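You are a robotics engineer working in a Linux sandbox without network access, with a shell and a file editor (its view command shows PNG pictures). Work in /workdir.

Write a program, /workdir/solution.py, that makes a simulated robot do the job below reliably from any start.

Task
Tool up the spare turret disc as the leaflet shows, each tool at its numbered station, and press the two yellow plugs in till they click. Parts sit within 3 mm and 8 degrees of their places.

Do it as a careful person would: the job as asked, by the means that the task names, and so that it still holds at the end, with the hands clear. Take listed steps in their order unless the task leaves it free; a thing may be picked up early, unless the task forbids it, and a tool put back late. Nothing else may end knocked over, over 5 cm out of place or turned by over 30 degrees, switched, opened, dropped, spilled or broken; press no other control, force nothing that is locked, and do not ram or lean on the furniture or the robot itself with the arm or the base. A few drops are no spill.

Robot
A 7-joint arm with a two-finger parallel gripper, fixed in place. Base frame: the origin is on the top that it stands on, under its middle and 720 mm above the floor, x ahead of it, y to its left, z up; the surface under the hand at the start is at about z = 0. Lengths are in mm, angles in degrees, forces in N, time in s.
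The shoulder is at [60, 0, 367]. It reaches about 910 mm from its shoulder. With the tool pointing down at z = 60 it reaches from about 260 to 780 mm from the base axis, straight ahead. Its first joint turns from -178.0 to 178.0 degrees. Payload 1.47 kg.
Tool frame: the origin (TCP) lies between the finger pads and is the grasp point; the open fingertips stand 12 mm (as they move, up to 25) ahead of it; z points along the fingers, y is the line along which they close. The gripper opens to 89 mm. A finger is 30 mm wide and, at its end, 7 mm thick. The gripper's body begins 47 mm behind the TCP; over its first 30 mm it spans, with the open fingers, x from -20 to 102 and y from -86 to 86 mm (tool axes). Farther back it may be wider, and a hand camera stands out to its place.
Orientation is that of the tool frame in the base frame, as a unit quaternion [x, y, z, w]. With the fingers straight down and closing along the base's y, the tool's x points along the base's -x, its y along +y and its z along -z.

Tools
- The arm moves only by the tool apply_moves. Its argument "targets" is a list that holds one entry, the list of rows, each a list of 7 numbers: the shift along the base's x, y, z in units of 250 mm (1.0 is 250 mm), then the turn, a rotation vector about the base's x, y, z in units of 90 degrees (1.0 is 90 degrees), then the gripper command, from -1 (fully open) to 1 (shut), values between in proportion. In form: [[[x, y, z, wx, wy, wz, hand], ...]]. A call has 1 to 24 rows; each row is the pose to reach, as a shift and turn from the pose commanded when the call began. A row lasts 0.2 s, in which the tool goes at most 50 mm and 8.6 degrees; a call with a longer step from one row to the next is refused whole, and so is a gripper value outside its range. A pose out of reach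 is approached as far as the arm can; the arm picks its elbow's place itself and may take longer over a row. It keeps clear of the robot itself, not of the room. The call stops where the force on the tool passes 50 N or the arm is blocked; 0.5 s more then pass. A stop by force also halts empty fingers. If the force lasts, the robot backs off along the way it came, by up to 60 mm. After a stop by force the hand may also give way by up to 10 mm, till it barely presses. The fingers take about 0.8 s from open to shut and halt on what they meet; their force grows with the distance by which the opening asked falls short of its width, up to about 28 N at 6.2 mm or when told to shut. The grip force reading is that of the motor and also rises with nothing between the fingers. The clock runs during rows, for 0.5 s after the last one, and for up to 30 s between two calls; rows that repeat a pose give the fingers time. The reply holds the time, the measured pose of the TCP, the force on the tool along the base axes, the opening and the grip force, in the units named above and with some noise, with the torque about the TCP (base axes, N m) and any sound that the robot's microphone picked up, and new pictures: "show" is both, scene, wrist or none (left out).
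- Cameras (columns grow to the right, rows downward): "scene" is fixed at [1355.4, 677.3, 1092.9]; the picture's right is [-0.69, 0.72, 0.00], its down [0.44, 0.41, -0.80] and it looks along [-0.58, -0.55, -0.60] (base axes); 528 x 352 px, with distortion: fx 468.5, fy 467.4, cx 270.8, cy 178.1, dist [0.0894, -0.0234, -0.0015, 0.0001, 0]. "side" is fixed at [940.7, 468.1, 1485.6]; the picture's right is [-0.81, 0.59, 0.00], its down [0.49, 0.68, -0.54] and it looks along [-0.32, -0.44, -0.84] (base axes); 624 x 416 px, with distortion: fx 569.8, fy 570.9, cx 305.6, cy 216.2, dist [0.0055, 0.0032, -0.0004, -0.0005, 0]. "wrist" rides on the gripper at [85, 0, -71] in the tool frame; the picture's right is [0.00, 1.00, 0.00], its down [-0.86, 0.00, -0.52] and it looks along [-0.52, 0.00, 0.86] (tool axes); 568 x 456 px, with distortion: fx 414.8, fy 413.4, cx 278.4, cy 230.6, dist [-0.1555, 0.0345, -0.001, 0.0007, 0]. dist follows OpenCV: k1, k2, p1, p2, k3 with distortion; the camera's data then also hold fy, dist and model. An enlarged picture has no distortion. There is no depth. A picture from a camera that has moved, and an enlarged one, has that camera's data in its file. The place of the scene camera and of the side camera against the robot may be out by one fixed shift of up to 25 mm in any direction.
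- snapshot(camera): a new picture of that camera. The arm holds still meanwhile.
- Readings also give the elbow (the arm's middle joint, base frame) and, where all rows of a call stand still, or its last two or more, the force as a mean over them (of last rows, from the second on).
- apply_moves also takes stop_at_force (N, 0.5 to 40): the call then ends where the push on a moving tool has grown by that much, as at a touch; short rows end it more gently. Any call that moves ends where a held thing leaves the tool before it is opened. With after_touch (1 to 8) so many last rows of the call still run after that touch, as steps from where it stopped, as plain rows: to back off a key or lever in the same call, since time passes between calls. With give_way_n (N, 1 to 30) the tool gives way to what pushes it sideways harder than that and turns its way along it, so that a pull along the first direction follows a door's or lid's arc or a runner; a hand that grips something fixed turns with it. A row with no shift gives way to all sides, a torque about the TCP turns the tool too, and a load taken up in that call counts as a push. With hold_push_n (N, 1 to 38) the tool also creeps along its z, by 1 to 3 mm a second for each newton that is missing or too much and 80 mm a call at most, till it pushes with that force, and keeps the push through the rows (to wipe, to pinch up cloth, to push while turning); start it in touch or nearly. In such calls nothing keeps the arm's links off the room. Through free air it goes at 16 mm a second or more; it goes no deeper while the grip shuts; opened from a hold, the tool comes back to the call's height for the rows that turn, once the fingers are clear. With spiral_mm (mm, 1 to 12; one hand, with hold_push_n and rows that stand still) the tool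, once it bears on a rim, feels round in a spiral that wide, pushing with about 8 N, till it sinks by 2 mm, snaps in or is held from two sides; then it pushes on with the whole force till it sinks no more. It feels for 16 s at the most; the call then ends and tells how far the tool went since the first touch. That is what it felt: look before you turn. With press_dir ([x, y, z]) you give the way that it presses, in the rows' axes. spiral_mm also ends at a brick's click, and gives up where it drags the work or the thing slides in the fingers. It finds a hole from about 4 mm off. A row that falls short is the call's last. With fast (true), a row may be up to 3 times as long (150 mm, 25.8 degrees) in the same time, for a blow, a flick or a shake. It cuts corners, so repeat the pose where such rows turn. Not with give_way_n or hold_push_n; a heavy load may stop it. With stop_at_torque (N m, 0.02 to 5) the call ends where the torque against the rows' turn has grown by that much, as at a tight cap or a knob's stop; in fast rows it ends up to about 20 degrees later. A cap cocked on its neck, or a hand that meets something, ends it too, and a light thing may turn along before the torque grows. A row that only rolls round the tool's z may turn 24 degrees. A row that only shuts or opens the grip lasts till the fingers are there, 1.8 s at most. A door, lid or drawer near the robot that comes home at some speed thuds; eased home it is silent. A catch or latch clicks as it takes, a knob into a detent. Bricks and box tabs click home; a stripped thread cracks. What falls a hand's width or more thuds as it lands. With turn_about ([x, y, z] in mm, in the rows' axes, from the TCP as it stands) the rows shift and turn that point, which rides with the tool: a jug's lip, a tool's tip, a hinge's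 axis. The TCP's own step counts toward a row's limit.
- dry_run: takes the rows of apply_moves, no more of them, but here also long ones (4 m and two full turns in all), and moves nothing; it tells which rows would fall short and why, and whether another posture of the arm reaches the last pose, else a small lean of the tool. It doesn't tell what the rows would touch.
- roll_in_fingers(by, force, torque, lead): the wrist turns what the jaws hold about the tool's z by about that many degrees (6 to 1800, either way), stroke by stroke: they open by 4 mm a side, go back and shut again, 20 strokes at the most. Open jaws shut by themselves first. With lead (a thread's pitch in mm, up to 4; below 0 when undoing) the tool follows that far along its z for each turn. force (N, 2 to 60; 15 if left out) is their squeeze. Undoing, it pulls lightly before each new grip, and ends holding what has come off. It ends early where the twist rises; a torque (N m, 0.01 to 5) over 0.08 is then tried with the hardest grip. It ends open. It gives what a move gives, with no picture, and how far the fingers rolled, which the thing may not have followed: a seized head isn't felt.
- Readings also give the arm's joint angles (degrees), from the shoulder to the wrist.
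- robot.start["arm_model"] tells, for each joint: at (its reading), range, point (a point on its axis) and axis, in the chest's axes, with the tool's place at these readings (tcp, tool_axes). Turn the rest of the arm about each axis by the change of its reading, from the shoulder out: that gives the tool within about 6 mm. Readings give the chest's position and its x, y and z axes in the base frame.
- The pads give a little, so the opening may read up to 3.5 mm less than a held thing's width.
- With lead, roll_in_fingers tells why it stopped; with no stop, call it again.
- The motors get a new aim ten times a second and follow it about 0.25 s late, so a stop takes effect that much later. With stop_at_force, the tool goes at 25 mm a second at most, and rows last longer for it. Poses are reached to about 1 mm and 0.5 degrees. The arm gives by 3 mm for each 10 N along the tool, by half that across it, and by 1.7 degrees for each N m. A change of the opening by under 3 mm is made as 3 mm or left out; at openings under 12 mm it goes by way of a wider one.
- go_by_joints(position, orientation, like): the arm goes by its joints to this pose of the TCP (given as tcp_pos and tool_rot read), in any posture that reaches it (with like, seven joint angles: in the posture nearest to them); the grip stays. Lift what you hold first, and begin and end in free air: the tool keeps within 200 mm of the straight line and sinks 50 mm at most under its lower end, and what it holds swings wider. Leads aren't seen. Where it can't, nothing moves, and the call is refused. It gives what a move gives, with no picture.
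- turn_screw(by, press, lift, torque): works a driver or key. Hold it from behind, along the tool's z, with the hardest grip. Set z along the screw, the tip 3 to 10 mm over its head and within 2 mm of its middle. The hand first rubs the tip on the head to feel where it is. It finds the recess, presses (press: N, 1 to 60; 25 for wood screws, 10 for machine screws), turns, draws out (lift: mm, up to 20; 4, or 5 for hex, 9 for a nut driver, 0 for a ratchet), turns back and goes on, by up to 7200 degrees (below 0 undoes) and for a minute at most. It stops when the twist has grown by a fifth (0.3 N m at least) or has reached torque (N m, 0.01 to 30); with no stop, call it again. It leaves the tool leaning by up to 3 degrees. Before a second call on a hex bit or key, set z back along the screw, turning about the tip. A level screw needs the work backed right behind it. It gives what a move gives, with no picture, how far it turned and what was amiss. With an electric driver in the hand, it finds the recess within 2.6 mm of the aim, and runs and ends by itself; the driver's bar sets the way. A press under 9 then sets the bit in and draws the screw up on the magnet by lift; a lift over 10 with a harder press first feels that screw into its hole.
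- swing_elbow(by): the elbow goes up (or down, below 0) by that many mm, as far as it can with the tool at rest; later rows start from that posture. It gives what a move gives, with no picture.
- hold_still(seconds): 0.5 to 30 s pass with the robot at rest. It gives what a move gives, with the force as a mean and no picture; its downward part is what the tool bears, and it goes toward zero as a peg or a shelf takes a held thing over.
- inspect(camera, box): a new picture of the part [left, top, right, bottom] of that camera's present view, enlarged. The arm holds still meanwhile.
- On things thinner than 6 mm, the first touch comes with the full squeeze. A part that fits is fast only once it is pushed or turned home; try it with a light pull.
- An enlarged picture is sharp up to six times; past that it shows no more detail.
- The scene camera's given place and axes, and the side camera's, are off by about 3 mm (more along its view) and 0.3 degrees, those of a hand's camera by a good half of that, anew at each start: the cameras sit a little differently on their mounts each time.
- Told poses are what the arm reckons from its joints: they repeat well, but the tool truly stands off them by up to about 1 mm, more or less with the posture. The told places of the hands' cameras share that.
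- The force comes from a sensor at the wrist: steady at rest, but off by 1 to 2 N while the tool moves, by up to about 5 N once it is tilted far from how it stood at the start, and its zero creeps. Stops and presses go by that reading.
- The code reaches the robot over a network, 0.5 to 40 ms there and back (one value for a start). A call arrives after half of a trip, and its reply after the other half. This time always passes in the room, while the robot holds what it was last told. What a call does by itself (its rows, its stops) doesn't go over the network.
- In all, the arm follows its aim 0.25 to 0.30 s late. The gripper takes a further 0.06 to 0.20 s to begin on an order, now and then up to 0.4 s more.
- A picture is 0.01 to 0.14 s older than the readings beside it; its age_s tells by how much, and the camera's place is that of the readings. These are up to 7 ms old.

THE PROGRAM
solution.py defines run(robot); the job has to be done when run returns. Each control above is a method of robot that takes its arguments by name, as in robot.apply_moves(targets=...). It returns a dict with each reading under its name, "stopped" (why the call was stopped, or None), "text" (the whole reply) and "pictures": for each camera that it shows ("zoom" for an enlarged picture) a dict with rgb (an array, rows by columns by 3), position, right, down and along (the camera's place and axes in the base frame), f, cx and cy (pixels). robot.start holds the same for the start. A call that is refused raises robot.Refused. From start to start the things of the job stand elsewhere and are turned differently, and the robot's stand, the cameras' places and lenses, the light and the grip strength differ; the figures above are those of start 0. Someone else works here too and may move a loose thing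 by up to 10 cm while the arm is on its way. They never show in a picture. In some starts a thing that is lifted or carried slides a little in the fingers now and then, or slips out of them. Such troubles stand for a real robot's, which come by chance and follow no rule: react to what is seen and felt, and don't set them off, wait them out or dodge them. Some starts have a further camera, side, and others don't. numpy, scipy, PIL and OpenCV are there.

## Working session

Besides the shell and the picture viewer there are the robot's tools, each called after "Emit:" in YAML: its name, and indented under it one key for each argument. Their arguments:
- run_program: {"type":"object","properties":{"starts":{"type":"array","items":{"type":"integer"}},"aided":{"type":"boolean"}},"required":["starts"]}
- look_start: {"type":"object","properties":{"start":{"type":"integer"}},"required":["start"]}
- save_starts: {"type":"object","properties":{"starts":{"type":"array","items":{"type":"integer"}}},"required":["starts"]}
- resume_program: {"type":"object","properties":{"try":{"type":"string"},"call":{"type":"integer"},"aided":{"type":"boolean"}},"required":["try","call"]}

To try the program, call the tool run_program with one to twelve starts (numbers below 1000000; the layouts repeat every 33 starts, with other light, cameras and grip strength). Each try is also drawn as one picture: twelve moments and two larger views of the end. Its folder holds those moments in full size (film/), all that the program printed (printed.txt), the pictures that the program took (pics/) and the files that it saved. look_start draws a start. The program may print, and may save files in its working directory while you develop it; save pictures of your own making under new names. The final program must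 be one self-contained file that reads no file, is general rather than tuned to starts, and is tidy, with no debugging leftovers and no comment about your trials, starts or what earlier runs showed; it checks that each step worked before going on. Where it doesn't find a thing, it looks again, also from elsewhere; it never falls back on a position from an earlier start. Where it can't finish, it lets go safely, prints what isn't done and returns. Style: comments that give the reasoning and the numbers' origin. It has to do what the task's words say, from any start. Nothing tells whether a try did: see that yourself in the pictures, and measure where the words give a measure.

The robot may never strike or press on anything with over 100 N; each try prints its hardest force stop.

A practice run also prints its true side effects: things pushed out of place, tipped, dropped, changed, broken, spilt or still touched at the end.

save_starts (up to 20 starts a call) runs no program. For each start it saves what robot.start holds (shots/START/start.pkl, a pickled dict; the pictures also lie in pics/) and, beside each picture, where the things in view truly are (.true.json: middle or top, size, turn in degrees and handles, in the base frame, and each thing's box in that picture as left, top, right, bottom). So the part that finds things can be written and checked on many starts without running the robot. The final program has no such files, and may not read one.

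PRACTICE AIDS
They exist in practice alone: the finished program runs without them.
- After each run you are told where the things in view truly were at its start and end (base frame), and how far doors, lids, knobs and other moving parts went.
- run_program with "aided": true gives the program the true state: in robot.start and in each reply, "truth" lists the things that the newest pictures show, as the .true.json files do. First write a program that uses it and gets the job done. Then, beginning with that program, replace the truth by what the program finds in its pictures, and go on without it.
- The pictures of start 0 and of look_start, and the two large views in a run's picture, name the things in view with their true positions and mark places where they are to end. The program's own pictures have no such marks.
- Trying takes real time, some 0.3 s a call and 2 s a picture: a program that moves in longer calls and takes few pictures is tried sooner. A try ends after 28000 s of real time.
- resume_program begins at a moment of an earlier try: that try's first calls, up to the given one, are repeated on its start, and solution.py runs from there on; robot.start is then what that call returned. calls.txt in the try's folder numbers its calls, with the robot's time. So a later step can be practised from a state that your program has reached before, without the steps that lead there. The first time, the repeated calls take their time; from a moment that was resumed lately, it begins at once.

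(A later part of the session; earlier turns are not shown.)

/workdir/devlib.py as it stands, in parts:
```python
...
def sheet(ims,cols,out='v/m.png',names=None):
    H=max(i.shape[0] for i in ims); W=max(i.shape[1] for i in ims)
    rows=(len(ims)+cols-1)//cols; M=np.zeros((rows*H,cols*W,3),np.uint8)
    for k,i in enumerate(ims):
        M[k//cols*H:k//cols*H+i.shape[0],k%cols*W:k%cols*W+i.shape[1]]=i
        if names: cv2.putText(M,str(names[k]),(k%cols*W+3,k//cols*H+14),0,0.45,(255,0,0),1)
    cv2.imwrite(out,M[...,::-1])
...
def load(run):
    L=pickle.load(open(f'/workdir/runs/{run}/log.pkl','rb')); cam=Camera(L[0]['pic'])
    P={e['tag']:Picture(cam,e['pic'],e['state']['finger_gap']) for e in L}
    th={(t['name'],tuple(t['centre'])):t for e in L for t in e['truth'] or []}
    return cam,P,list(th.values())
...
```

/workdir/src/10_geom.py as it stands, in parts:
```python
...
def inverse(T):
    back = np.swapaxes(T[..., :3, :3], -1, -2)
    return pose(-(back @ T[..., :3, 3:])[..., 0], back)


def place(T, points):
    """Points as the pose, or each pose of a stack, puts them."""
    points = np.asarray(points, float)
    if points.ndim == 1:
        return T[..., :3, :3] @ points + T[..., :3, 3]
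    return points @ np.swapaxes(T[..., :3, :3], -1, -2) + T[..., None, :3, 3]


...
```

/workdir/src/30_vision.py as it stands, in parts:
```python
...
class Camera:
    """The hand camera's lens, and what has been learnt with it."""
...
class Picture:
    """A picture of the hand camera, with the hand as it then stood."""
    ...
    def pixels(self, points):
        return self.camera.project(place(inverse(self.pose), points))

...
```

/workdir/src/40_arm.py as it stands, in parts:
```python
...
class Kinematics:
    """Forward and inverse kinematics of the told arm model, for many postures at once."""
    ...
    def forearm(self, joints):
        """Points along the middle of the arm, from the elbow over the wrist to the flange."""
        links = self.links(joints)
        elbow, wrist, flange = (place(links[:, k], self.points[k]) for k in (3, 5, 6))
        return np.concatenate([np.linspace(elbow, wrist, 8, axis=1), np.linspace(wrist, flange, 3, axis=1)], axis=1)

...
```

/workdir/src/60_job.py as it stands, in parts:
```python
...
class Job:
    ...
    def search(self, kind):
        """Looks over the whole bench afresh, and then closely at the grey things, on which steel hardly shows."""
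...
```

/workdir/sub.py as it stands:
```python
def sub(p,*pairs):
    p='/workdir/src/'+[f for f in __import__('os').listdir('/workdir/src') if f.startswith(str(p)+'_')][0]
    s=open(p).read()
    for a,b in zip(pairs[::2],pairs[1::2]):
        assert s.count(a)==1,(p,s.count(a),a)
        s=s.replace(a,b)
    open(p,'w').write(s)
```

View /workdir/v/m.png

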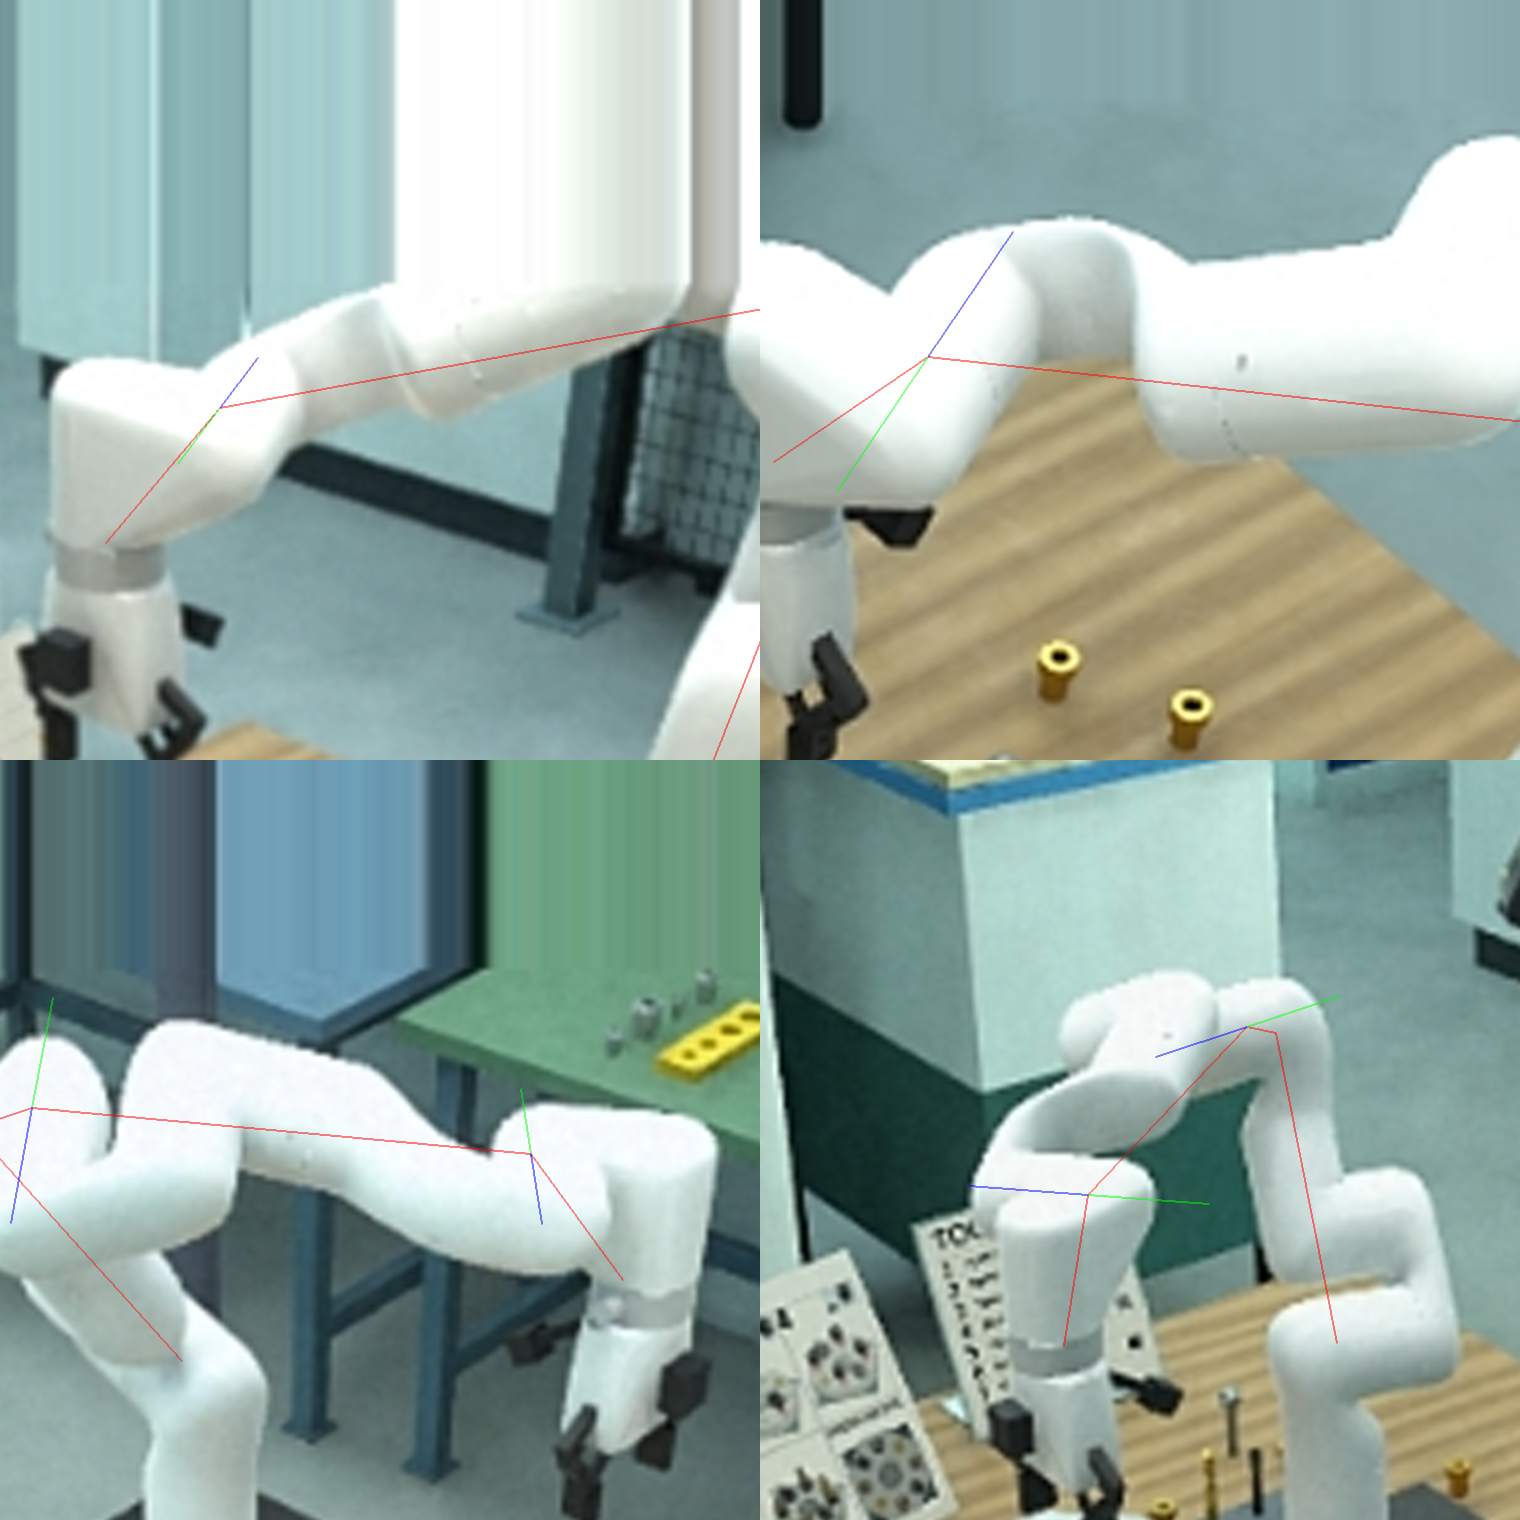

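```bash
cd /workdir && grep -n "def hand_shape" -B12 -A28 src/20_models.py; sed -n 110,280p src/50_plan.py
```

```text
137-                    Lathe([(6, 64), (12.5, 67), (12.5, 73), (0.3, 87)], "steel")],
138-                   holds=[round_hold(12.5, 67, 73), round_hold(6, 1, 64)], rests=[(84, 0)])
139-SPOT_DRILL = drill("spot drill", "steel", 79, 6)
140-TAP = Kind("thread tap", "black",
141-           [Lathe([(5, 0), (6, 1), (6, 65)], "black"), Lathe([(4.8, 65), (4.8, 76)], "black"),
142-            Lathe([(6, 76), (6, 98), (4.5, 102)], "black")],
143-           holds=[round_hold(6, 1, 98)], rests=[(90, 0)])
144-TWIST_DRILL = drill("twist drill", "brass", 121, 4)
145-KINDS = [PLUG, SQUARE, ROUND, SLEEVE, COUNTERSINK, SPOT_DRILL, TAP, TWIST_DRILL]
146-
147-
148-@lru_cache
149:def hand_shape(gap):
150-    """The gripper at this opening, in the tool frame, up to the wrist; all but the fingers 3 mm too large."""
151-    tip = finger_tip(gap)
152-    inner, closed = gap / 2, 89 - gap
153-    knuckle_y, knuckle_z = 86 - 0.35 * closed, -68 + 0.38 * closed
154-    pieces = [block((-28, 28), (-54, 54), (-75, -44), "any"), block((-40, 40), (-54, 54), (-155, -72), "any"),
155-              Piece([ring(47, z, n=8) for z in (-290, -155)], "any"), block((-59, -32), (-25, 25), (-121, -77), "any"),
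156-              block((72, 111), (-16, 16), (-102, -62), "any"), block((35, 88), (-16, 16), (-128, -82), "any")]
157-    for side in (1, -1):
158-        def span(a, b):
159-            return sorted((side * a, side * b))
160-        pieces += [block((-15, 15), span(inner, inner + 7), (tip - 38, tip), "any"),
161-                   block((-11, 11), span(inner + 7, inner + 14.5), (tip - 50, tip - 8), "any"),
162-                   Piece([rectangle((-14, 14), span(20, knuckle_y), knuckle_z - 8),
163-                          rectangle((-14, 14), span(inner + 3, inner + 20), tip - 38)], "any")]
164-    return Shape(pieces)
165-
166-
167-def finger_tip(gap):
168-    """How far the tips stand ahead of the TCP: the fingers swing on 55 mm links."""
169-    return np.sqrt(55 ** 2 - (35.5 - (89 - gap) / 2) ** 2) - 30
170-
171-
172-def open_pads():
173-    """The pads of the open hand, in the tool frame; all is masked but the two edges that stand against the bench."""
174-    pieces = []
175-    for side in (1, -1):
176-        pieces += [block((-14.6, 15), sorted((side * 44.5, side * 46)), (-25, 10.85), "black"),
177-                   block((-14.59, 15), sorted((side * 45, side * 52)), (-34, 10.84), "any"),
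    part: Body
    tool: np.ndarray
    joints: np.ndarray
    gap: float
    short: float


class Site:
    """A part where it is or is to be, and how well the hand can get at it there with each grasp.

    With `may_drop` the hand may let go that much above: the part is in its hole by then and slides home.
    """
    # Play between finger and part, room kept round other things, and the cost of making do with so little.
    FITS = [(9, 7, 0.0), (5, 3, 0.4), (2.5, 1, 1.5)]
    STEEPEST = 68

    def __init__(self, space, part, may_drop=0, headroom=1.5):
        self.space, self.part, self.may_drop, self.headroom = space, part, may_drop, headroom
        self.itself = Relief([part], 1)
        self.known = {}

    def frames(self, hold):
        """The part's pose, and those that a turned part can as well be thought to have."""
        rolls = np.zeros(1)
        if self.part.shape.turned and hold.axis is Y:
            up = self.part.pose[2, :3]
            rolls = np.arange(0, 360, 15) if abs(up[2]) > 0.97 else heading(up) + np.array([0, 180])
        return self.part.pose @ pose(rot=turn(Z, rolls))

    def lean_cost(self, tools):
        """The hand comes straight down, so the fingers have to close along a fairly level line."""
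        lean = angle_between(tools[..., :3, 2], -Z)
        return np.where((lean < self.STEEPEST) & (abs(tools[..., 2, 1]) < 0.55), (lean / 60) ** 2, np.inf)

    def least_costs(self, hold):
        """What each grasp costs here at the very least."""
        frames = self.frames(hold)
        tools = frames[::len(frames) // 4 or 1, None] @ grasps_on(self.part.shape, hold)[0]
        tips = place(tools, grid((-15, 15), [0], [finger_tip(hold.width)]))
        return np.where(tips[..., 2].min(-1) > 1, self.lean_cost(tools), np.inf).min(0)

    def shortfall(self, tools, width, gap, margin, mind_part=True):
        """How much higher each pose would have to be for the hand to keep its headroom over other things."""
        hand = hand_shape(round(gap))
        short = np.zeros(len(tools))
        for cloud in (hand.corners, hand.shell):
            left = np.flatnonzero(short <= self.may_drop)
            for some in in_lots(left, 50):
                points = place(tools[some], cloud)
                # The tips swing forward as they close.
                ahead = max(finger_tip(width) - finger_tip(gap), 0) * tools[some, None, :3, 2]
                short[some] = np.maximum(self.headroom - self.space.relief(margin).room(points + ahead), 0)
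                short[some[mind_part & (self.itself.room(points) < 0)]] = np.inf
        return short

    def rate(self, hold, numbers):
        """The cost here of each of these grasps, and the reach that goes with it."""
        new = [k for k in numbers if (hold, k) not in self.known]
        if new:
            frames = self.frames(hold)
            tools = (frames @ grasps_on(self.part.shape, hold)[0][new, None]).reshape(-1, 4, 4)
            lean = self.lean_cost(tools)
            fit, short, gap = np.full((3, len(tools)), np.inf)
            overhang = 26 * abs(tools[:, 2, 1]).min()  # of a slanting side over the pad that is to go under it
            for play, margin, cost in self.FITS:
                left = np.flatnonzero(np.isfinite(lean) & (fit > cost))
                opening = min(hold.width + 2 * (play + overhang), OPEN)
                above = self.shortfall(tools[left], hold.width, opening, margin)
                costs = np.where(above <= self.may_drop, cost + 0.1 * above, np.inf)
                better = costs < fit[left]
                fit[left[better]], short[left[better]], gap[left[better]] = costs[better], above[better], opening
            left, joints = np.flatnonzero(np.isfinite(fit)), np.zeros((len(tools), 7))
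            if len(left):
                joints[left], cost = self.space.postures(raised(tools[left], short[left]))
                _, cost_above = self.space.postures(raised(tools[left], 80), joints[left])
                fit[left] += lean[left] + np.maximum(cost, cost_above)
            for k, j in zip(new, fit.reshape(len(new), -1).argmin(1) + len(frames) * np.arange(len(new))):
                part = Body(self.part.shape, frames[j % len(frames)])
                self.known[hold, k] = fit[j], Reach(part, tools[j], joints[j], gap[j], short[j])
        return [self.known[hold, k] for k in numbers]


@dataclass
class Transfer:
    cost: float
    hold: Hold = None
    start: Reach = None
    end: Reach = None


def best_transfer(start, end, whim, most=9.0):
    """The cheapest way to take a part from one site to another in one grasp.

    Grasps are tried in the order of their least costs, till no better one can come.  `whim` adds
    to the costs, so that a second attempt need not repeat the first.
    """
    best = Transfer(most)
    for hold in start.part.shape.holds:
        own = grasps_on(start.part.shape, hold)[1]
        own = own + whim(len(own))
        least = own + start.least_costs(hold) + end.least_costs(hold) + 0.3
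        order = np.argsort(least)[:np.isfinite(least).sum()]
        while len(order) and least[order[0]] < best.cost:
            size = 24 if best.hold else 60
            numbers, order = order[:size], order[size:]
            starts = {k: rated for k, rated in zip(numbers, start.rate(hold, numbers)) if own[k] + rated[0] < best.cost}
            for (k, (there, taking)), (cost, leaving) in zip(starts.items(), end.rate(hold, list(starts))):
                if own[k] + there + cost < best.cost:
                    best = Transfer(own[k] + there + cost, hold, taking, leaving)
            if best.hold and len(order) and least[order[0]] > best.cost - 1.0:
                break
    return best if best.hold else Transfer(np.inf)


def pushers(space, part, way):
    """Poses in which the shut hand stands free behind a part, to push it toward that heading, the best first.

    The hand leans only to the side, for a slanting finger would wedge the part down.
    """
    along, hand, points = turn(Z, way) @ X, hand_shape(0).shell, place(part.pose, part.shape.shell)
    heart, across = place(part.pose, part.shape.heart), np.cross(Z, along)
    # The fingers are 30 mm thick either way.  They start 8 mm behind it and pass 3 mm over what it lies on.
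    behind = heart + (((points - heart) @ along).min() - 23) * along
    behind[2] = max(points[:, 2].min(), 0) + 3
    tools, costs, itself = [], [], Relief([part], 2)
    for lean, spin in grid((0, 20, -20, 35, -35, 50, -50), range(0, 360, 90)):
        R = turn(along, lean) @ hand_rot(way + spin)
        cloud = hand @ R.T
        tips = cloud[cloud[:, 2] < cloud[:, 2].min() + 7]
        for aside in (0, 6, -6, 12, -12):
            at = behind + (aside - tips.mean(0) @ across) * across - tips[:, 2].min() * Z
            if itself.room(cloud + at) > 0 and space.relief(1).room(cloud + at) > 0:
                tools.append(pose(at, R))
                costs.append((lean / 40) ** 2 + abs(aside) / 6)
    if not tools:
        return []
    joints, cost = space.postures(np.array(tools))
    cost += costs + space.postures(raised(np.array(tools), 80), joints)[1]
    return [(tools[k], joints[k]) for k in np.argsort(cost)[:np.isfinite(cost).sum()]]


def best_shove(space, part, table, whim):
    """How the shut fingers can push a part to where it lies freer: their first pose, its posture and their shift.

    None if there is no such way.
    """
    def crowding(clouds):
        """Low things are in the fingers' way, and high ones in that of the wider hand."""
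        return sum((space.relief(margin).under(clouds) > clouds[..., 2] + height).mean(-1)
                   for margin, height in ((7, 3), (14, 3), (25, 3), (55, 60)))

    points, heart = place(part.pose, part.shape.shell), place(part.pose, part.shape.heart)
    ways, lengths = grid(heading(part.pose[:3, 2]) + np.arange(0, 360, 15), (35, 60, 95, 140, 190)).T
    alongs = turn(Z, ways) @ X
    shifts = alongs * lengths[:, None]
    crowded, radii = crowding(points + shifts[:, None]), norm((heart + shifts - space.kinematics.shoulder)[:, :2])
    costs = 2 * crowded + lengths / 100 + whim(len(ways)) + abs(radii - EASY_REACH) / 300
    useful = (crowded <= 0.6 * crowding(points)) & is_on(table, heart + shifts + 50 * alongs)
    starts = lru_cache(partial(pushers, space, part))
    for k in sorted(np.flatnonzero(useful), key=costs.take):
        path = np.linspace(0, 1, 18)[:, None, None] * (shifts[k] + 8 * alongs[k])
        if space.relief(-4).room(points + path).min() < -4:
            continue
        for tool, joints in starts(ways[k]):
            if space.relief(1).room(place(tool, hand_shape(0).shell) + path).min() > 0:
                if np.isfinite(space.postures(pose(path[::4, 0]) @ tool, joints)[1]).all():
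                    return tool, joints, path[-1, 0]
    return None
```

```bash
cd /workdir && cat > t61.py <<'E'
# planned against real posture at the grasp and at the release
import glob,re,sys,numpy as np
R=[]
for r in sorted(sum((glob.glob('runs/'+g) for g in sys.argv[1:]),[])):
    try: L=open(r+'/log.txt').read().split('\n'); M=open(r+'/moves.txt').read().split('\n')
    except: continue
    J={}
    for m in M:
        q=re.findall(r'\[(-?\d+(?: -?\d+){6})\]',m)
        if q: J[int(m.split()[0])]=np.array(q[-1].split(),float)
    for l in L:
        w=l.split()
        if len(w)<3: continue
        if w[2]=='grasp': P=[np.array(q.split(),float) for q in re.findall(r'\[(-?\d+(?: -?\d+){6})\]',l)]; lean=[float(a) for a in re.search(r'lean (\S+) (\S+)',l).groups()]
        if w[2]=='gap' and int(w[0]) in J: R.append((0,lean[0],*(J[int(w[0])]-P[0])))
        if w[2]=='left' and w[3]!='after' and int(w[0]) in J: R.append((1,lean[1],*(J[int(w[0])]-P[1])))
R=np.array(R)
for k in(0,1):
  for lo,hi in((0,15),(15,35),(35,90)):
    S=R[(R[:,0]==k)&(R[:,1]>=lo)&(R[:,1]<hi)]
    if len(S): print(k,lo,len(S),'j7',np.percentile(abs(S[:,8]),[50,80,95,100]).round(),'j3',np.percentile(abs(S[:,4]),[50,80,95,100]).round(),'j5',np.percentile(abs(S[:,6]),[50,80,95,100]).round())
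E
python3 t61.py '04[12]*'; python3 t61.py '03[0-6]*'
```

```text
0 0 203 j7 [ 1.  3. 11. 71.] j3 [ 2.  4. 15. 37.] j5 [ 2.  4. 18. 93.]
0 15 24 j7 [ 2. 19. 22. 59.] j3 [ 5. 20. 23. 24.] j5 [ 4. 22. 31. 68.]
0 35 24 j7 [ 4. 17. 36. 49.] j3 [ 5. 20. 25. 28.] j5 [ 4. 19. 25. 45.]
1 0 203 j7 [ 5. 10. 17. 24.] j3 [15. 23. 32. 51.] j5 [ 7. 14. 24. 32.]
1 15 7 j7 [ 6.  8. 14. 16.] j3 [18. 22. 28. 30.] j5 [ 8. 11. 20. 24.]
1 35 26 j7 [ 6. 14. 16. 18.] j3 [20. 35. 41. 53.] j5 [11. 18. 20. 23.]
0 0 652 j7 [ 4.  9. 16. 88.] j3 [ 5. 12. 19. 62.] j5 [  6.  14.  24. 115.]
0 15 127 j7 [ 3. 11. 20. 85.] j3 [ 8. 16. 25. 58.] j5 [  5.  16.  30. 110.]
0 35 92 j7 [  5.  16.  31. 108.] j3 [ 9. 22. 31. 43.] j5 [  6.  15.  52. 132.]
1 0 691 j7 [ 4.  8. 16. 30.] j3 [13. 22. 30. 54.] j5 [ 6. 11. 22. 42.]
1 15 96 j7 [ 4.  8. 20. 85.] j3 [13. 27. 40. 51.] j5 [  5.  11.  25. 106.]
1 35 98 j7 [ 9. 13. 19. 35.] j3 [ 22.  32.  44. 140.] j5 [11. 17. 23. 40.]
```

```bash
cd /workdir && python3 - <<'E'
from sub import sub
sub(40, '''        """Points along the middle of the arm, from the elbow over the wrist to the flange."""
        links = self.links(joints)
        elbow, wrist, flange = (place(links[:, k], self.points[k]) for k in (3, 5, 6))
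        return np.concatenate([np.linspace(elbow, wrist, 8, axis=1), np.linspace(wrist, flange, 3, axis=1)], axis=1)
''', '''        """Points along the middle of the arm from the elbow to the flange.  It bends out to hold the wrist from one side."""
        links = self.links(joints)
        bends = self.points[5] - np.array([(170, 0), (80, 58), (0, 58), (0, -15)]) @ self.axes[4:6]
        line = np.hstack([place(links[:, k], at) for k, at in ((3, self.points[[3]]), (4, bends), (6, self.points[[6]]))])
        return np.hstack(np.linspace(line[:, :-1], line[:, 1:], 3, endpoint=False))
''')
E
grep -n "^def place" -A8 src/10_geom.py; grep -n "class Relief" -A40 src/10_geom.py; cat > t60.py <<'E'
from devlib import *
ims=[]
for s in sys.argv[1:]:
    st=pickle.load(open(f'shots/{s}/start.pkl','rb')); K=Kinematics(st); j=np.array([st['joint angles']]); F=K.forearm(j)[0]
    for name in('scene','side'):
        if name not in st['pictures']: continue
        sh=st['pictures'][name]; cam=Camera(sh); p=Picture(cam,sh,89); k=3
        im=cv2.resize(p.rgb,None,fx=k,fy=k,interpolation=cv2.INTER_CUBIC); px=lambda q:tuple(((p.pixels(q)+.5)*k).astype(int))
        M=np.zeros(im.shape[:2],np.uint8)
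        for q in F: cv2.circle(M,px(q),int(55*k*cam.f[0]/place(inverse(p.pose),q)[2]),1,-1)
        cv2.drawContours(im,cv2.findContours(M,cv2.RETR_LIST,cv2.CHAIN_APPROX_NONE)[0],-1,(255,0,0),1)
        c=np.array(px(F.mean(0))); ims.append(cv2.getRectSubPix(im,(480,420),tuple(map(float,c))))
sheet(ims[:9],3)
E
python3 t60.py 0 3 5 8 11 14 20
```

```text
61:def place(T, points):
62-    """Points as the pose, or each pose of a stack, puts them."""
63-    points = np.asarray(points, float)
64-    if points.ndim == 1:
65-        return T[..., :3, :3] @ points + T[..., :3, 3]
66-    return points @ np.swapaxes(T[..., :3, :3], -1, -2) + T[..., None, :3, 3]
67-
68-
69-def nudged(T, about, twist):
331:class Relief:
332-    """The height of some bodies over the table.
333-
334-    Near things the hand only ever moves straight up and down, so whatever is above it is clear all the way.
335-    """
336-
337-    def __init__(self, bodies, margin=0):
338-        patches = [body.patch(margin) for body in bodies if body.shape.corners[:, 2].max() > 0]  # all but the table
339-        bounds = np.array([end for patch, low in patches for end in (low, low + patch.shape)] or [(0, 0)])
340-        self.low = bounds.min(0) - 1  # a rim of bare table stands for all that lies outside
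341-        self.heights = np.zeros(bounds.max(0) + 1 - self.low, np.float32)
342-        for patch, low in patches:
343-            there = self.heights[tuple(map(slice, low - self.low, low - self.low + patch.shape))]
344-            np.maximum(there, patch, out=there)
345-
346-    def under(self, points):
347-        cells = [(points[..., k] + (0.5 - self.low[k])).astype(int) for k in (0, 1)]
348-        return self.heights.take(np.ravel_multi_index(cells, self.heights.shape, mode="clip"))
349-
350-    def room(self, points):
351-        """How far a cloud of points, or each of a stack, can sink before it touches."""
352-        return (points[..., 2] - self.under(points)).min(-1)
```

View /workdir/v/m.png

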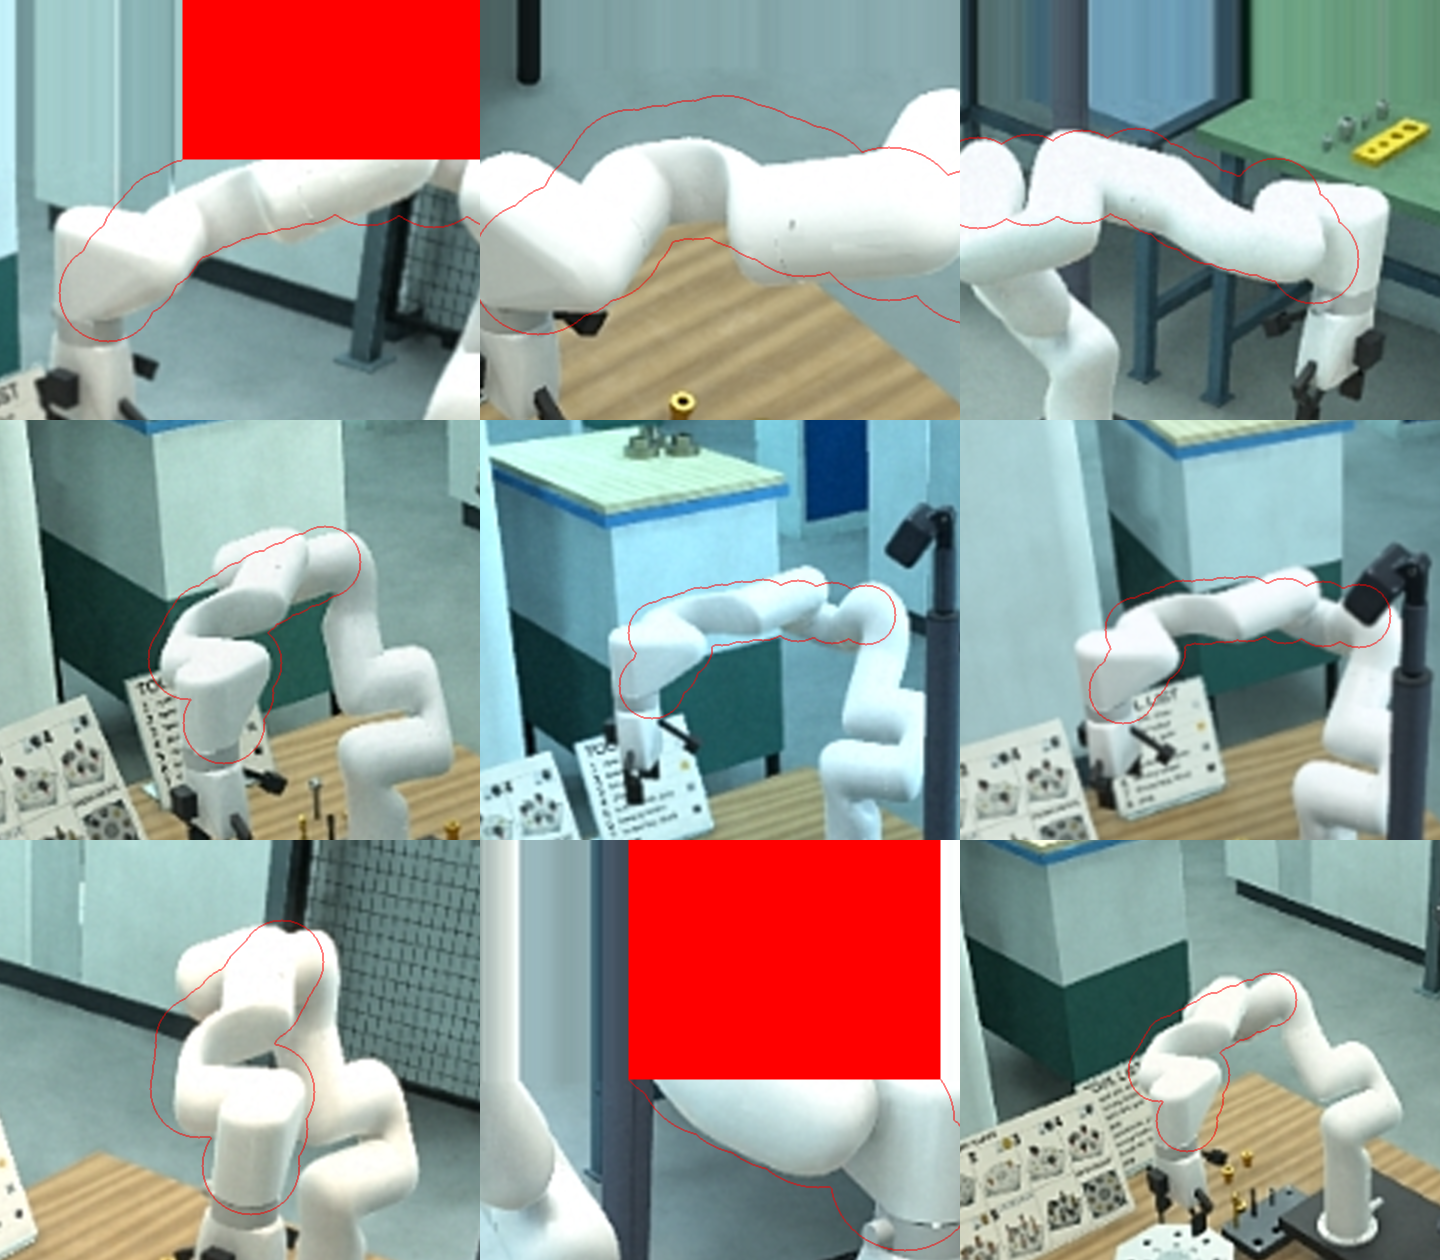

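```bash
cd /workdir && cat src/40_arm.py
```

```text
# ------------------------------------------------------------------- the arm

OPEN = 89.0
# Paces are shares of the longest row, 50 mm or 8.6 degrees in 0.2 s.  Near things the hand goes at 12 mm/s,
# for a stop takes effect 0.25 s late.  Elsewhere rows are kept just short enough not to be refused.
SLOW = 0.048
BRISK = 0.86


def hand_rot(yaw, pitch=0.0):
    """Fingers down with the camera's side toward `yaw`; `pitch` swings the fingers toward that side."""
    return turn(Z, yaw) @ turn(Y, -pitch) @ np.diag([1.0, -1.0, -1.0])


class Kinematics:
    """Forward and inverse kinematics of the told arm model, for many postures at once."""

    def __init__(self, start):
        model = start["arm_model"]
        chest = pose(start["chest position"], np.transpose(start["chest axes"]))
        self.zero = np.array(model["at"])
        self.points = place(chest, model["point"])
        self.axes = unit(np.array(model["axis"]) @ chest[:3, :3].T)
        self.tool = chest @ pose(model["tcp"], Rotation.from_matrix(np.transpose(model["tool_axes"])).as_matrix())
        self.shoulder = self.points[0]
        # Well inside the joints' ranges; the elbow stays bent (it is straight at 23 degrees), the
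        # upper arm leans back only a little, and the hand stays off the forearm.
        self.low = np.array([-170, -55, -90, 40, -140, -65, -163])
        self.high = np.array([170, 100, 90, 173, 140, 135, 163])

    def links(self, joints):
        """How each link has moved from the model's posture: one pose for each posture and joint."""
        turns = np.radians(joints - self.zero)[..., None] * self.axes
        T = np.zeros((*joints.shape, 4, 4))
        T[..., :3, :3] = Rotation.from_rotvec(turns.reshape(-1, 3)).as_matrix().reshape(*joints.shape, 3, 3)
        T[..., :3, 3] = self.points - (T[..., :3, :3] @ self.points[..., None])[..., 0]
        T[..., 3, 3] = 1
        for k in range(1, 7):
            T[:, k] = T[:, k - 1] @ T[:, k]
        return T

    def forward(self, joints):
        return self.links(joints)[:, -1] @ self.tool

    def forearm(self, joints):
        """Points along the middle of the arm from the elbow to the flange.  It bends out to hold the wrist from one side."""
        links = self.links(joints)
        bends = self.points[5] - np.array([(170, 0), (80, 58), (0, 58), (0, -15)]) @ self.axes[4:6]
        line = np.hstack([place(links[:, k], at) for k, at in ((3, self.points[[3]]), (4, bends), (6, self.points[[6]]))])
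        return np.hstack(np.linspace(line[:, :-1], line[:, 1:], 3, endpoint=False))

    def plain_posture(self, tools):
        """A first guess: the arm in one upright plane, elbow up, the last joint making the turn."""
        out = heading(tools[:, :3, 3] - 200 * tools[:, :3, 2] - self.shoulder)
        untilted = Rotation.from_matrix(tools[:, :3, :3] @ hand_rot(0)).as_quat()
        yaw = 2 * np.degrees(np.arctan2(untilted[:, 2], untilted[:, 3]))
        joints = np.tile([0.0, 15, 0, 110, 0, 50, 0], (len(tools), 1))
        joints[:, 0], joints[:, 6] = out, wrap(out - yaw)
        return joints

    def solve(self, tools, guess=None):
        """Postures for a stack of tool poses, and which of them are true and within the limits."""
        joints = self.plain_posture(tools) if guess is None else np.broadcast_to(guess, (len(tools), 7)).copy()
        lever = 250.0  # mm that weigh as much as a radian
        for step in range(24):
            links = self.links(joints)
            now = links[:, -1] @ self.tool
            miss = np.hstack([(tools - now)[:, :3, 3] / lever,
                              np.radians(rotation_vector(tools[:, :3, :3] @ np.swapaxes(now[:, :3, :3], 1, 2)))])
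            axes = (links[..., :3, :3] @ self.axes[..., None])[..., 0]
            points = (links[..., :3, :3] @ self.points[..., None])[..., 0] + links[..., :3, 3]
            J = np.concatenate([np.cross(axes, now[:, None, :3, 3] - points) / lever, axes], axis=2)
            # The spare freedom goes to keeping the two twisting joints near their middles.
            ease = -np.radians(joints) * [0, 0, 0.5, 0, 0.25, 0, 0] * (step < 16)
            rest = miss - (ease[:, None] @ J)[:, 0]
            damping = np.eye(6) * (0.02 if step < 8 else 0.001)
            change = ease + (J @ np.linalg.solve(np.swapaxes(J, 1, 2) @ J + damping, rest[..., None]))[..., 0]
            joints += np.degrees(change) / np.maximum(1, abs(change).max(1, keepdims=True) / 0.5)
            joints[:, 3] = np.maximum(joints[:, 3], 30)
        return joints, (norm(miss) < 0.004) & ((joints > self.low) & (joints < self.high)).all(1)


class Trouble(Exception):
    """A step did not work out; the job goes on from what is then seen."""

    def __init__(self, what, fell_at=None):
        super().__init__(what)
        self.fell_at = fell_at


class Arm:
    """The robot's controls in terms of poses, with its newest readings."""

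    def __init__(self, robot):
        self.robot, self.kinematics = robot, Kinematics(robot.start)
        self.camera = Camera(robot.start["pictures"]["wrist"])
        self.opening = OPEN  # the gap last asked for
        self.held = None  # the part between the fingers, as a body in the tool frame
        self.clicks = 0
        self._note(robot.start)

    def _note(self, reply):
        self.tool = pose(reply["tcp_pos"] + self.camera.lift * Z, Rotation.from_quat(reply["tool_rot"]).as_matrix())
        self.joints, self.gap = np.array(reply["joint angles"]), reply["finger_gap"]
        self.stopped = reply["stopped"]
        self.clicks += bool(re.search("heard:.*(snap|click)", reply["text"]))

    def _rows(self, shifts, turns, **options):
        rows = np.column_stack([shifts / 250, turns / 90, np.full(len(shifts), 1 - 2 * self.opening / OPEN)])
        try:
            self._note(self.robot.apply_moves(targets=[rows.tolist()], **options))
        except self.robot.Refused as refusal:
            raise Trouble(f"a move was refused ({refusal})") from refusal
        if self.held and (self.gap < 8 or "left the tool" in str(self.stopped)):
            lost, self.held = self.held, None
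            raise Trouble(f"the {lost.shape.name} slipped out of the fingers", place(self.tool, lost.middle))

    def follow(self, poses, pace=BRISK, **options):
        """Goes through these poses on straight lines, in rows of that share of the longest allowed."""
        way = np.concatenate([self.tool[None], poses.reshape(-1, 4, 4)])
        rots = Rotation.from_matrix(way[:, :3, :3])
        turns = np.degrees((rots[1:] * rots[:-1].inv()).magnitude())
        steps = np.maximum(norm(np.diff(way[:, :3, 3], axis=0)) / 50, turns / 8.6) / pace
        gone = np.concatenate([[0], np.cumsum(steps + 1e-6)])
        stops = np.linspace(0, gone[-1], int(gone[-1]) + 2)[1:]
        stops = np.append(stops, [gone[-1]] * (not options))  # a row more lets the arm catch up
        places = np.column_stack([np.interp(stops, gone, along) for along in way[:, :3, 3].T])
        rows = pose(places, Slerp(gone, rots)(stops).as_matrix())
        for some in in_lots(rows, 20):
            self._rows((some - self.tool)[:, :3, 3], rotation_vector(some[:, :3, :3] @ self.tool[:3, :3].T), **options)
            if self.stopped:
                break

    def sink(self, by, force):
        """Goes straight down, slowly, but no farther than till it pushes with that force."""
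        self.follow(raised(self.tool, -by), pace=SLOW, stop_at_force=force)

    def rise(self, by):
        self.follow(raised(self.tool, by), pace=0.3)

    def push(self, force, **options):
        """Pushes straight down with that force for 1.6 s."""
        self._rows(np.zeros((8, 3)), np.zeros((8, 3)), hold_push_n=force, press_dir=[0, 0, -1], **options)

    def wiggle(self, angle):
        """Twists the held part to and fro, bearing down on it and giving way sideways, and tells whether it sank.

        The arm is the spring: 3.5 mm make 12 N.
        """
        height, axis = self.tool[2, 3], (self.tool @ self.held.pose - self.tool)[:3, 3] * [1, 1, 0]
        twists = angle * np.array([0, 0.5, 1, 0.5, 0, -0.5, -1, -0.5, 0, 0])
        self._rows(np.outer(np.linspace(2, 3.5, 10), -Z), np.outer(twists, Z), give_way_n=1.5, turn_about=axis.tolist())
        note("wiggle", angle, height - self.tool[2, 3]) #dev
        sank = self.tool[2, 3] < height - 2
        if not sank:
            self.rise(3.5)
        return sank

    def is_in_hole(self):
        """Whether the held part, lifted off whatever it rests on, is stopped on both sides.

        It is moved along the line in which the fingers close, for it can't swing that way.
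        """
        self.rise(3.5)
        start, aside, stops = self.tool, unit(self.tool[:3, 1] * [1, 1, 0]), []
        for way in (5, -5):
            self.follow(pose(way * aside) @ start, pace=0.025, stop_at_force=3)
            stops.append(self.stopped)
            note("feel", (self.tool - start)[:3, 3] @ aside, bool(self.stopped)) #dev
        self.follow(start)
        self.sink(3.5, 4)
        return all(stops)

    def set_gap(self, gap):
        self.opening = gap
        self._rows(np.zeros((1, 3)), np.zeros((1, 3)))

    def look(self):
        return Picture(self.camera, self.robot.snapshot(camera="wrist")["pictures"]["wrist"], self.gap)

    def foot(self):
        """The height of the held part's foot."""
        return (self.tool @ self.held.pose)[2, 3]

    def grip_left(self):
        """How far the held part can slide down before it leaves the fingers."""
        tips = place(self.tool, grid((-15, 15), [0], [finger_tip(self.gap)]))
        return max(place(self.tool @ self.held.pose, self.held.shape.corners)[:, 2].max() - tips[:, 2].min(), 1)

    def sag(self):
        """The room kept under the held part beyond the usual 25 mm: a drill can slide by 40 mm and still be held."""
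        return np.clip(self.grip_left() - 20, 0, 25)

    def is_at(self, tool):
        return norm((tool - self.tool)[:3, 3]) < 5 and norm(rotation_vector(tool[:3, :3] @ self.tool[:3, :3].T)) < 3

    def _go_by_joints(self, tool, joints):
        """Rows let the elbow drift aside, and the arm's errors change with its posture, so that pictures
        from two places disagree by some millimetres.  This move keeps to the posture asked for."""
        if abs(self.gap - self.opening) > 3:
            self.set_gap(self.opening)
        try:
            self._note(self.robot.go_by_joints(position=(tool[:3, 3] - self.camera.lift * Z).tolist(),
                                               orientation=Rotation.from_matrix(tool[:3, :3]).as_quat().tolist(),
                                               like=joints.tolist()))
        except self.robot.Refused:
            note("refused", joints) #dev
            return False
        return True

    def travel(self, tool, joints, space):
        """Goes to a pose the way that the joints would, lifted as far as it takes to pass over everything.

        The arm cuts corners, so rising, crossing and sinking are calls of their own.
        """
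        postures = np.linspace(self.joints, joints, 48)
        way = self.kinematics.forward(postures)
        way[0], way[-1] = self.tool, tool
        needs = [space.lift_to_cross(way, postures, hand_shape(round(gap)).shell)
                 for gap in (self.gap, max(self.opening, self.gap))]
        if self.held:
            needs.append(space.lift_to_cross(way, postures, place(self.held.pose, self.held.shape.shell)) + self.sag())
        need = cv2.dilate(np.max(needs, axis=0, initial=0), np.ones((5, 1))).ravel()
        way = raised(way, np.minimum(np.maximum.accumulate(need), np.maximum.accumulate(need[::-1])[::-1]))
        if way[0, 2, 3] > self.tool[2, 3] + 3:
            self.follow(way[0])
        if self.held or need.max() >= 10 or not self._go_by_joints(tool, joints):
            self.follow(way[1:])
        if not (self.is_at(way[-1]) or self.is_at(tool)):
            raise Trouble(f"the arm did not get there ({self.stopped})")
        if self.tool[2, 3] > tool[2, 3] + 5:
            self.follow(tool)
```

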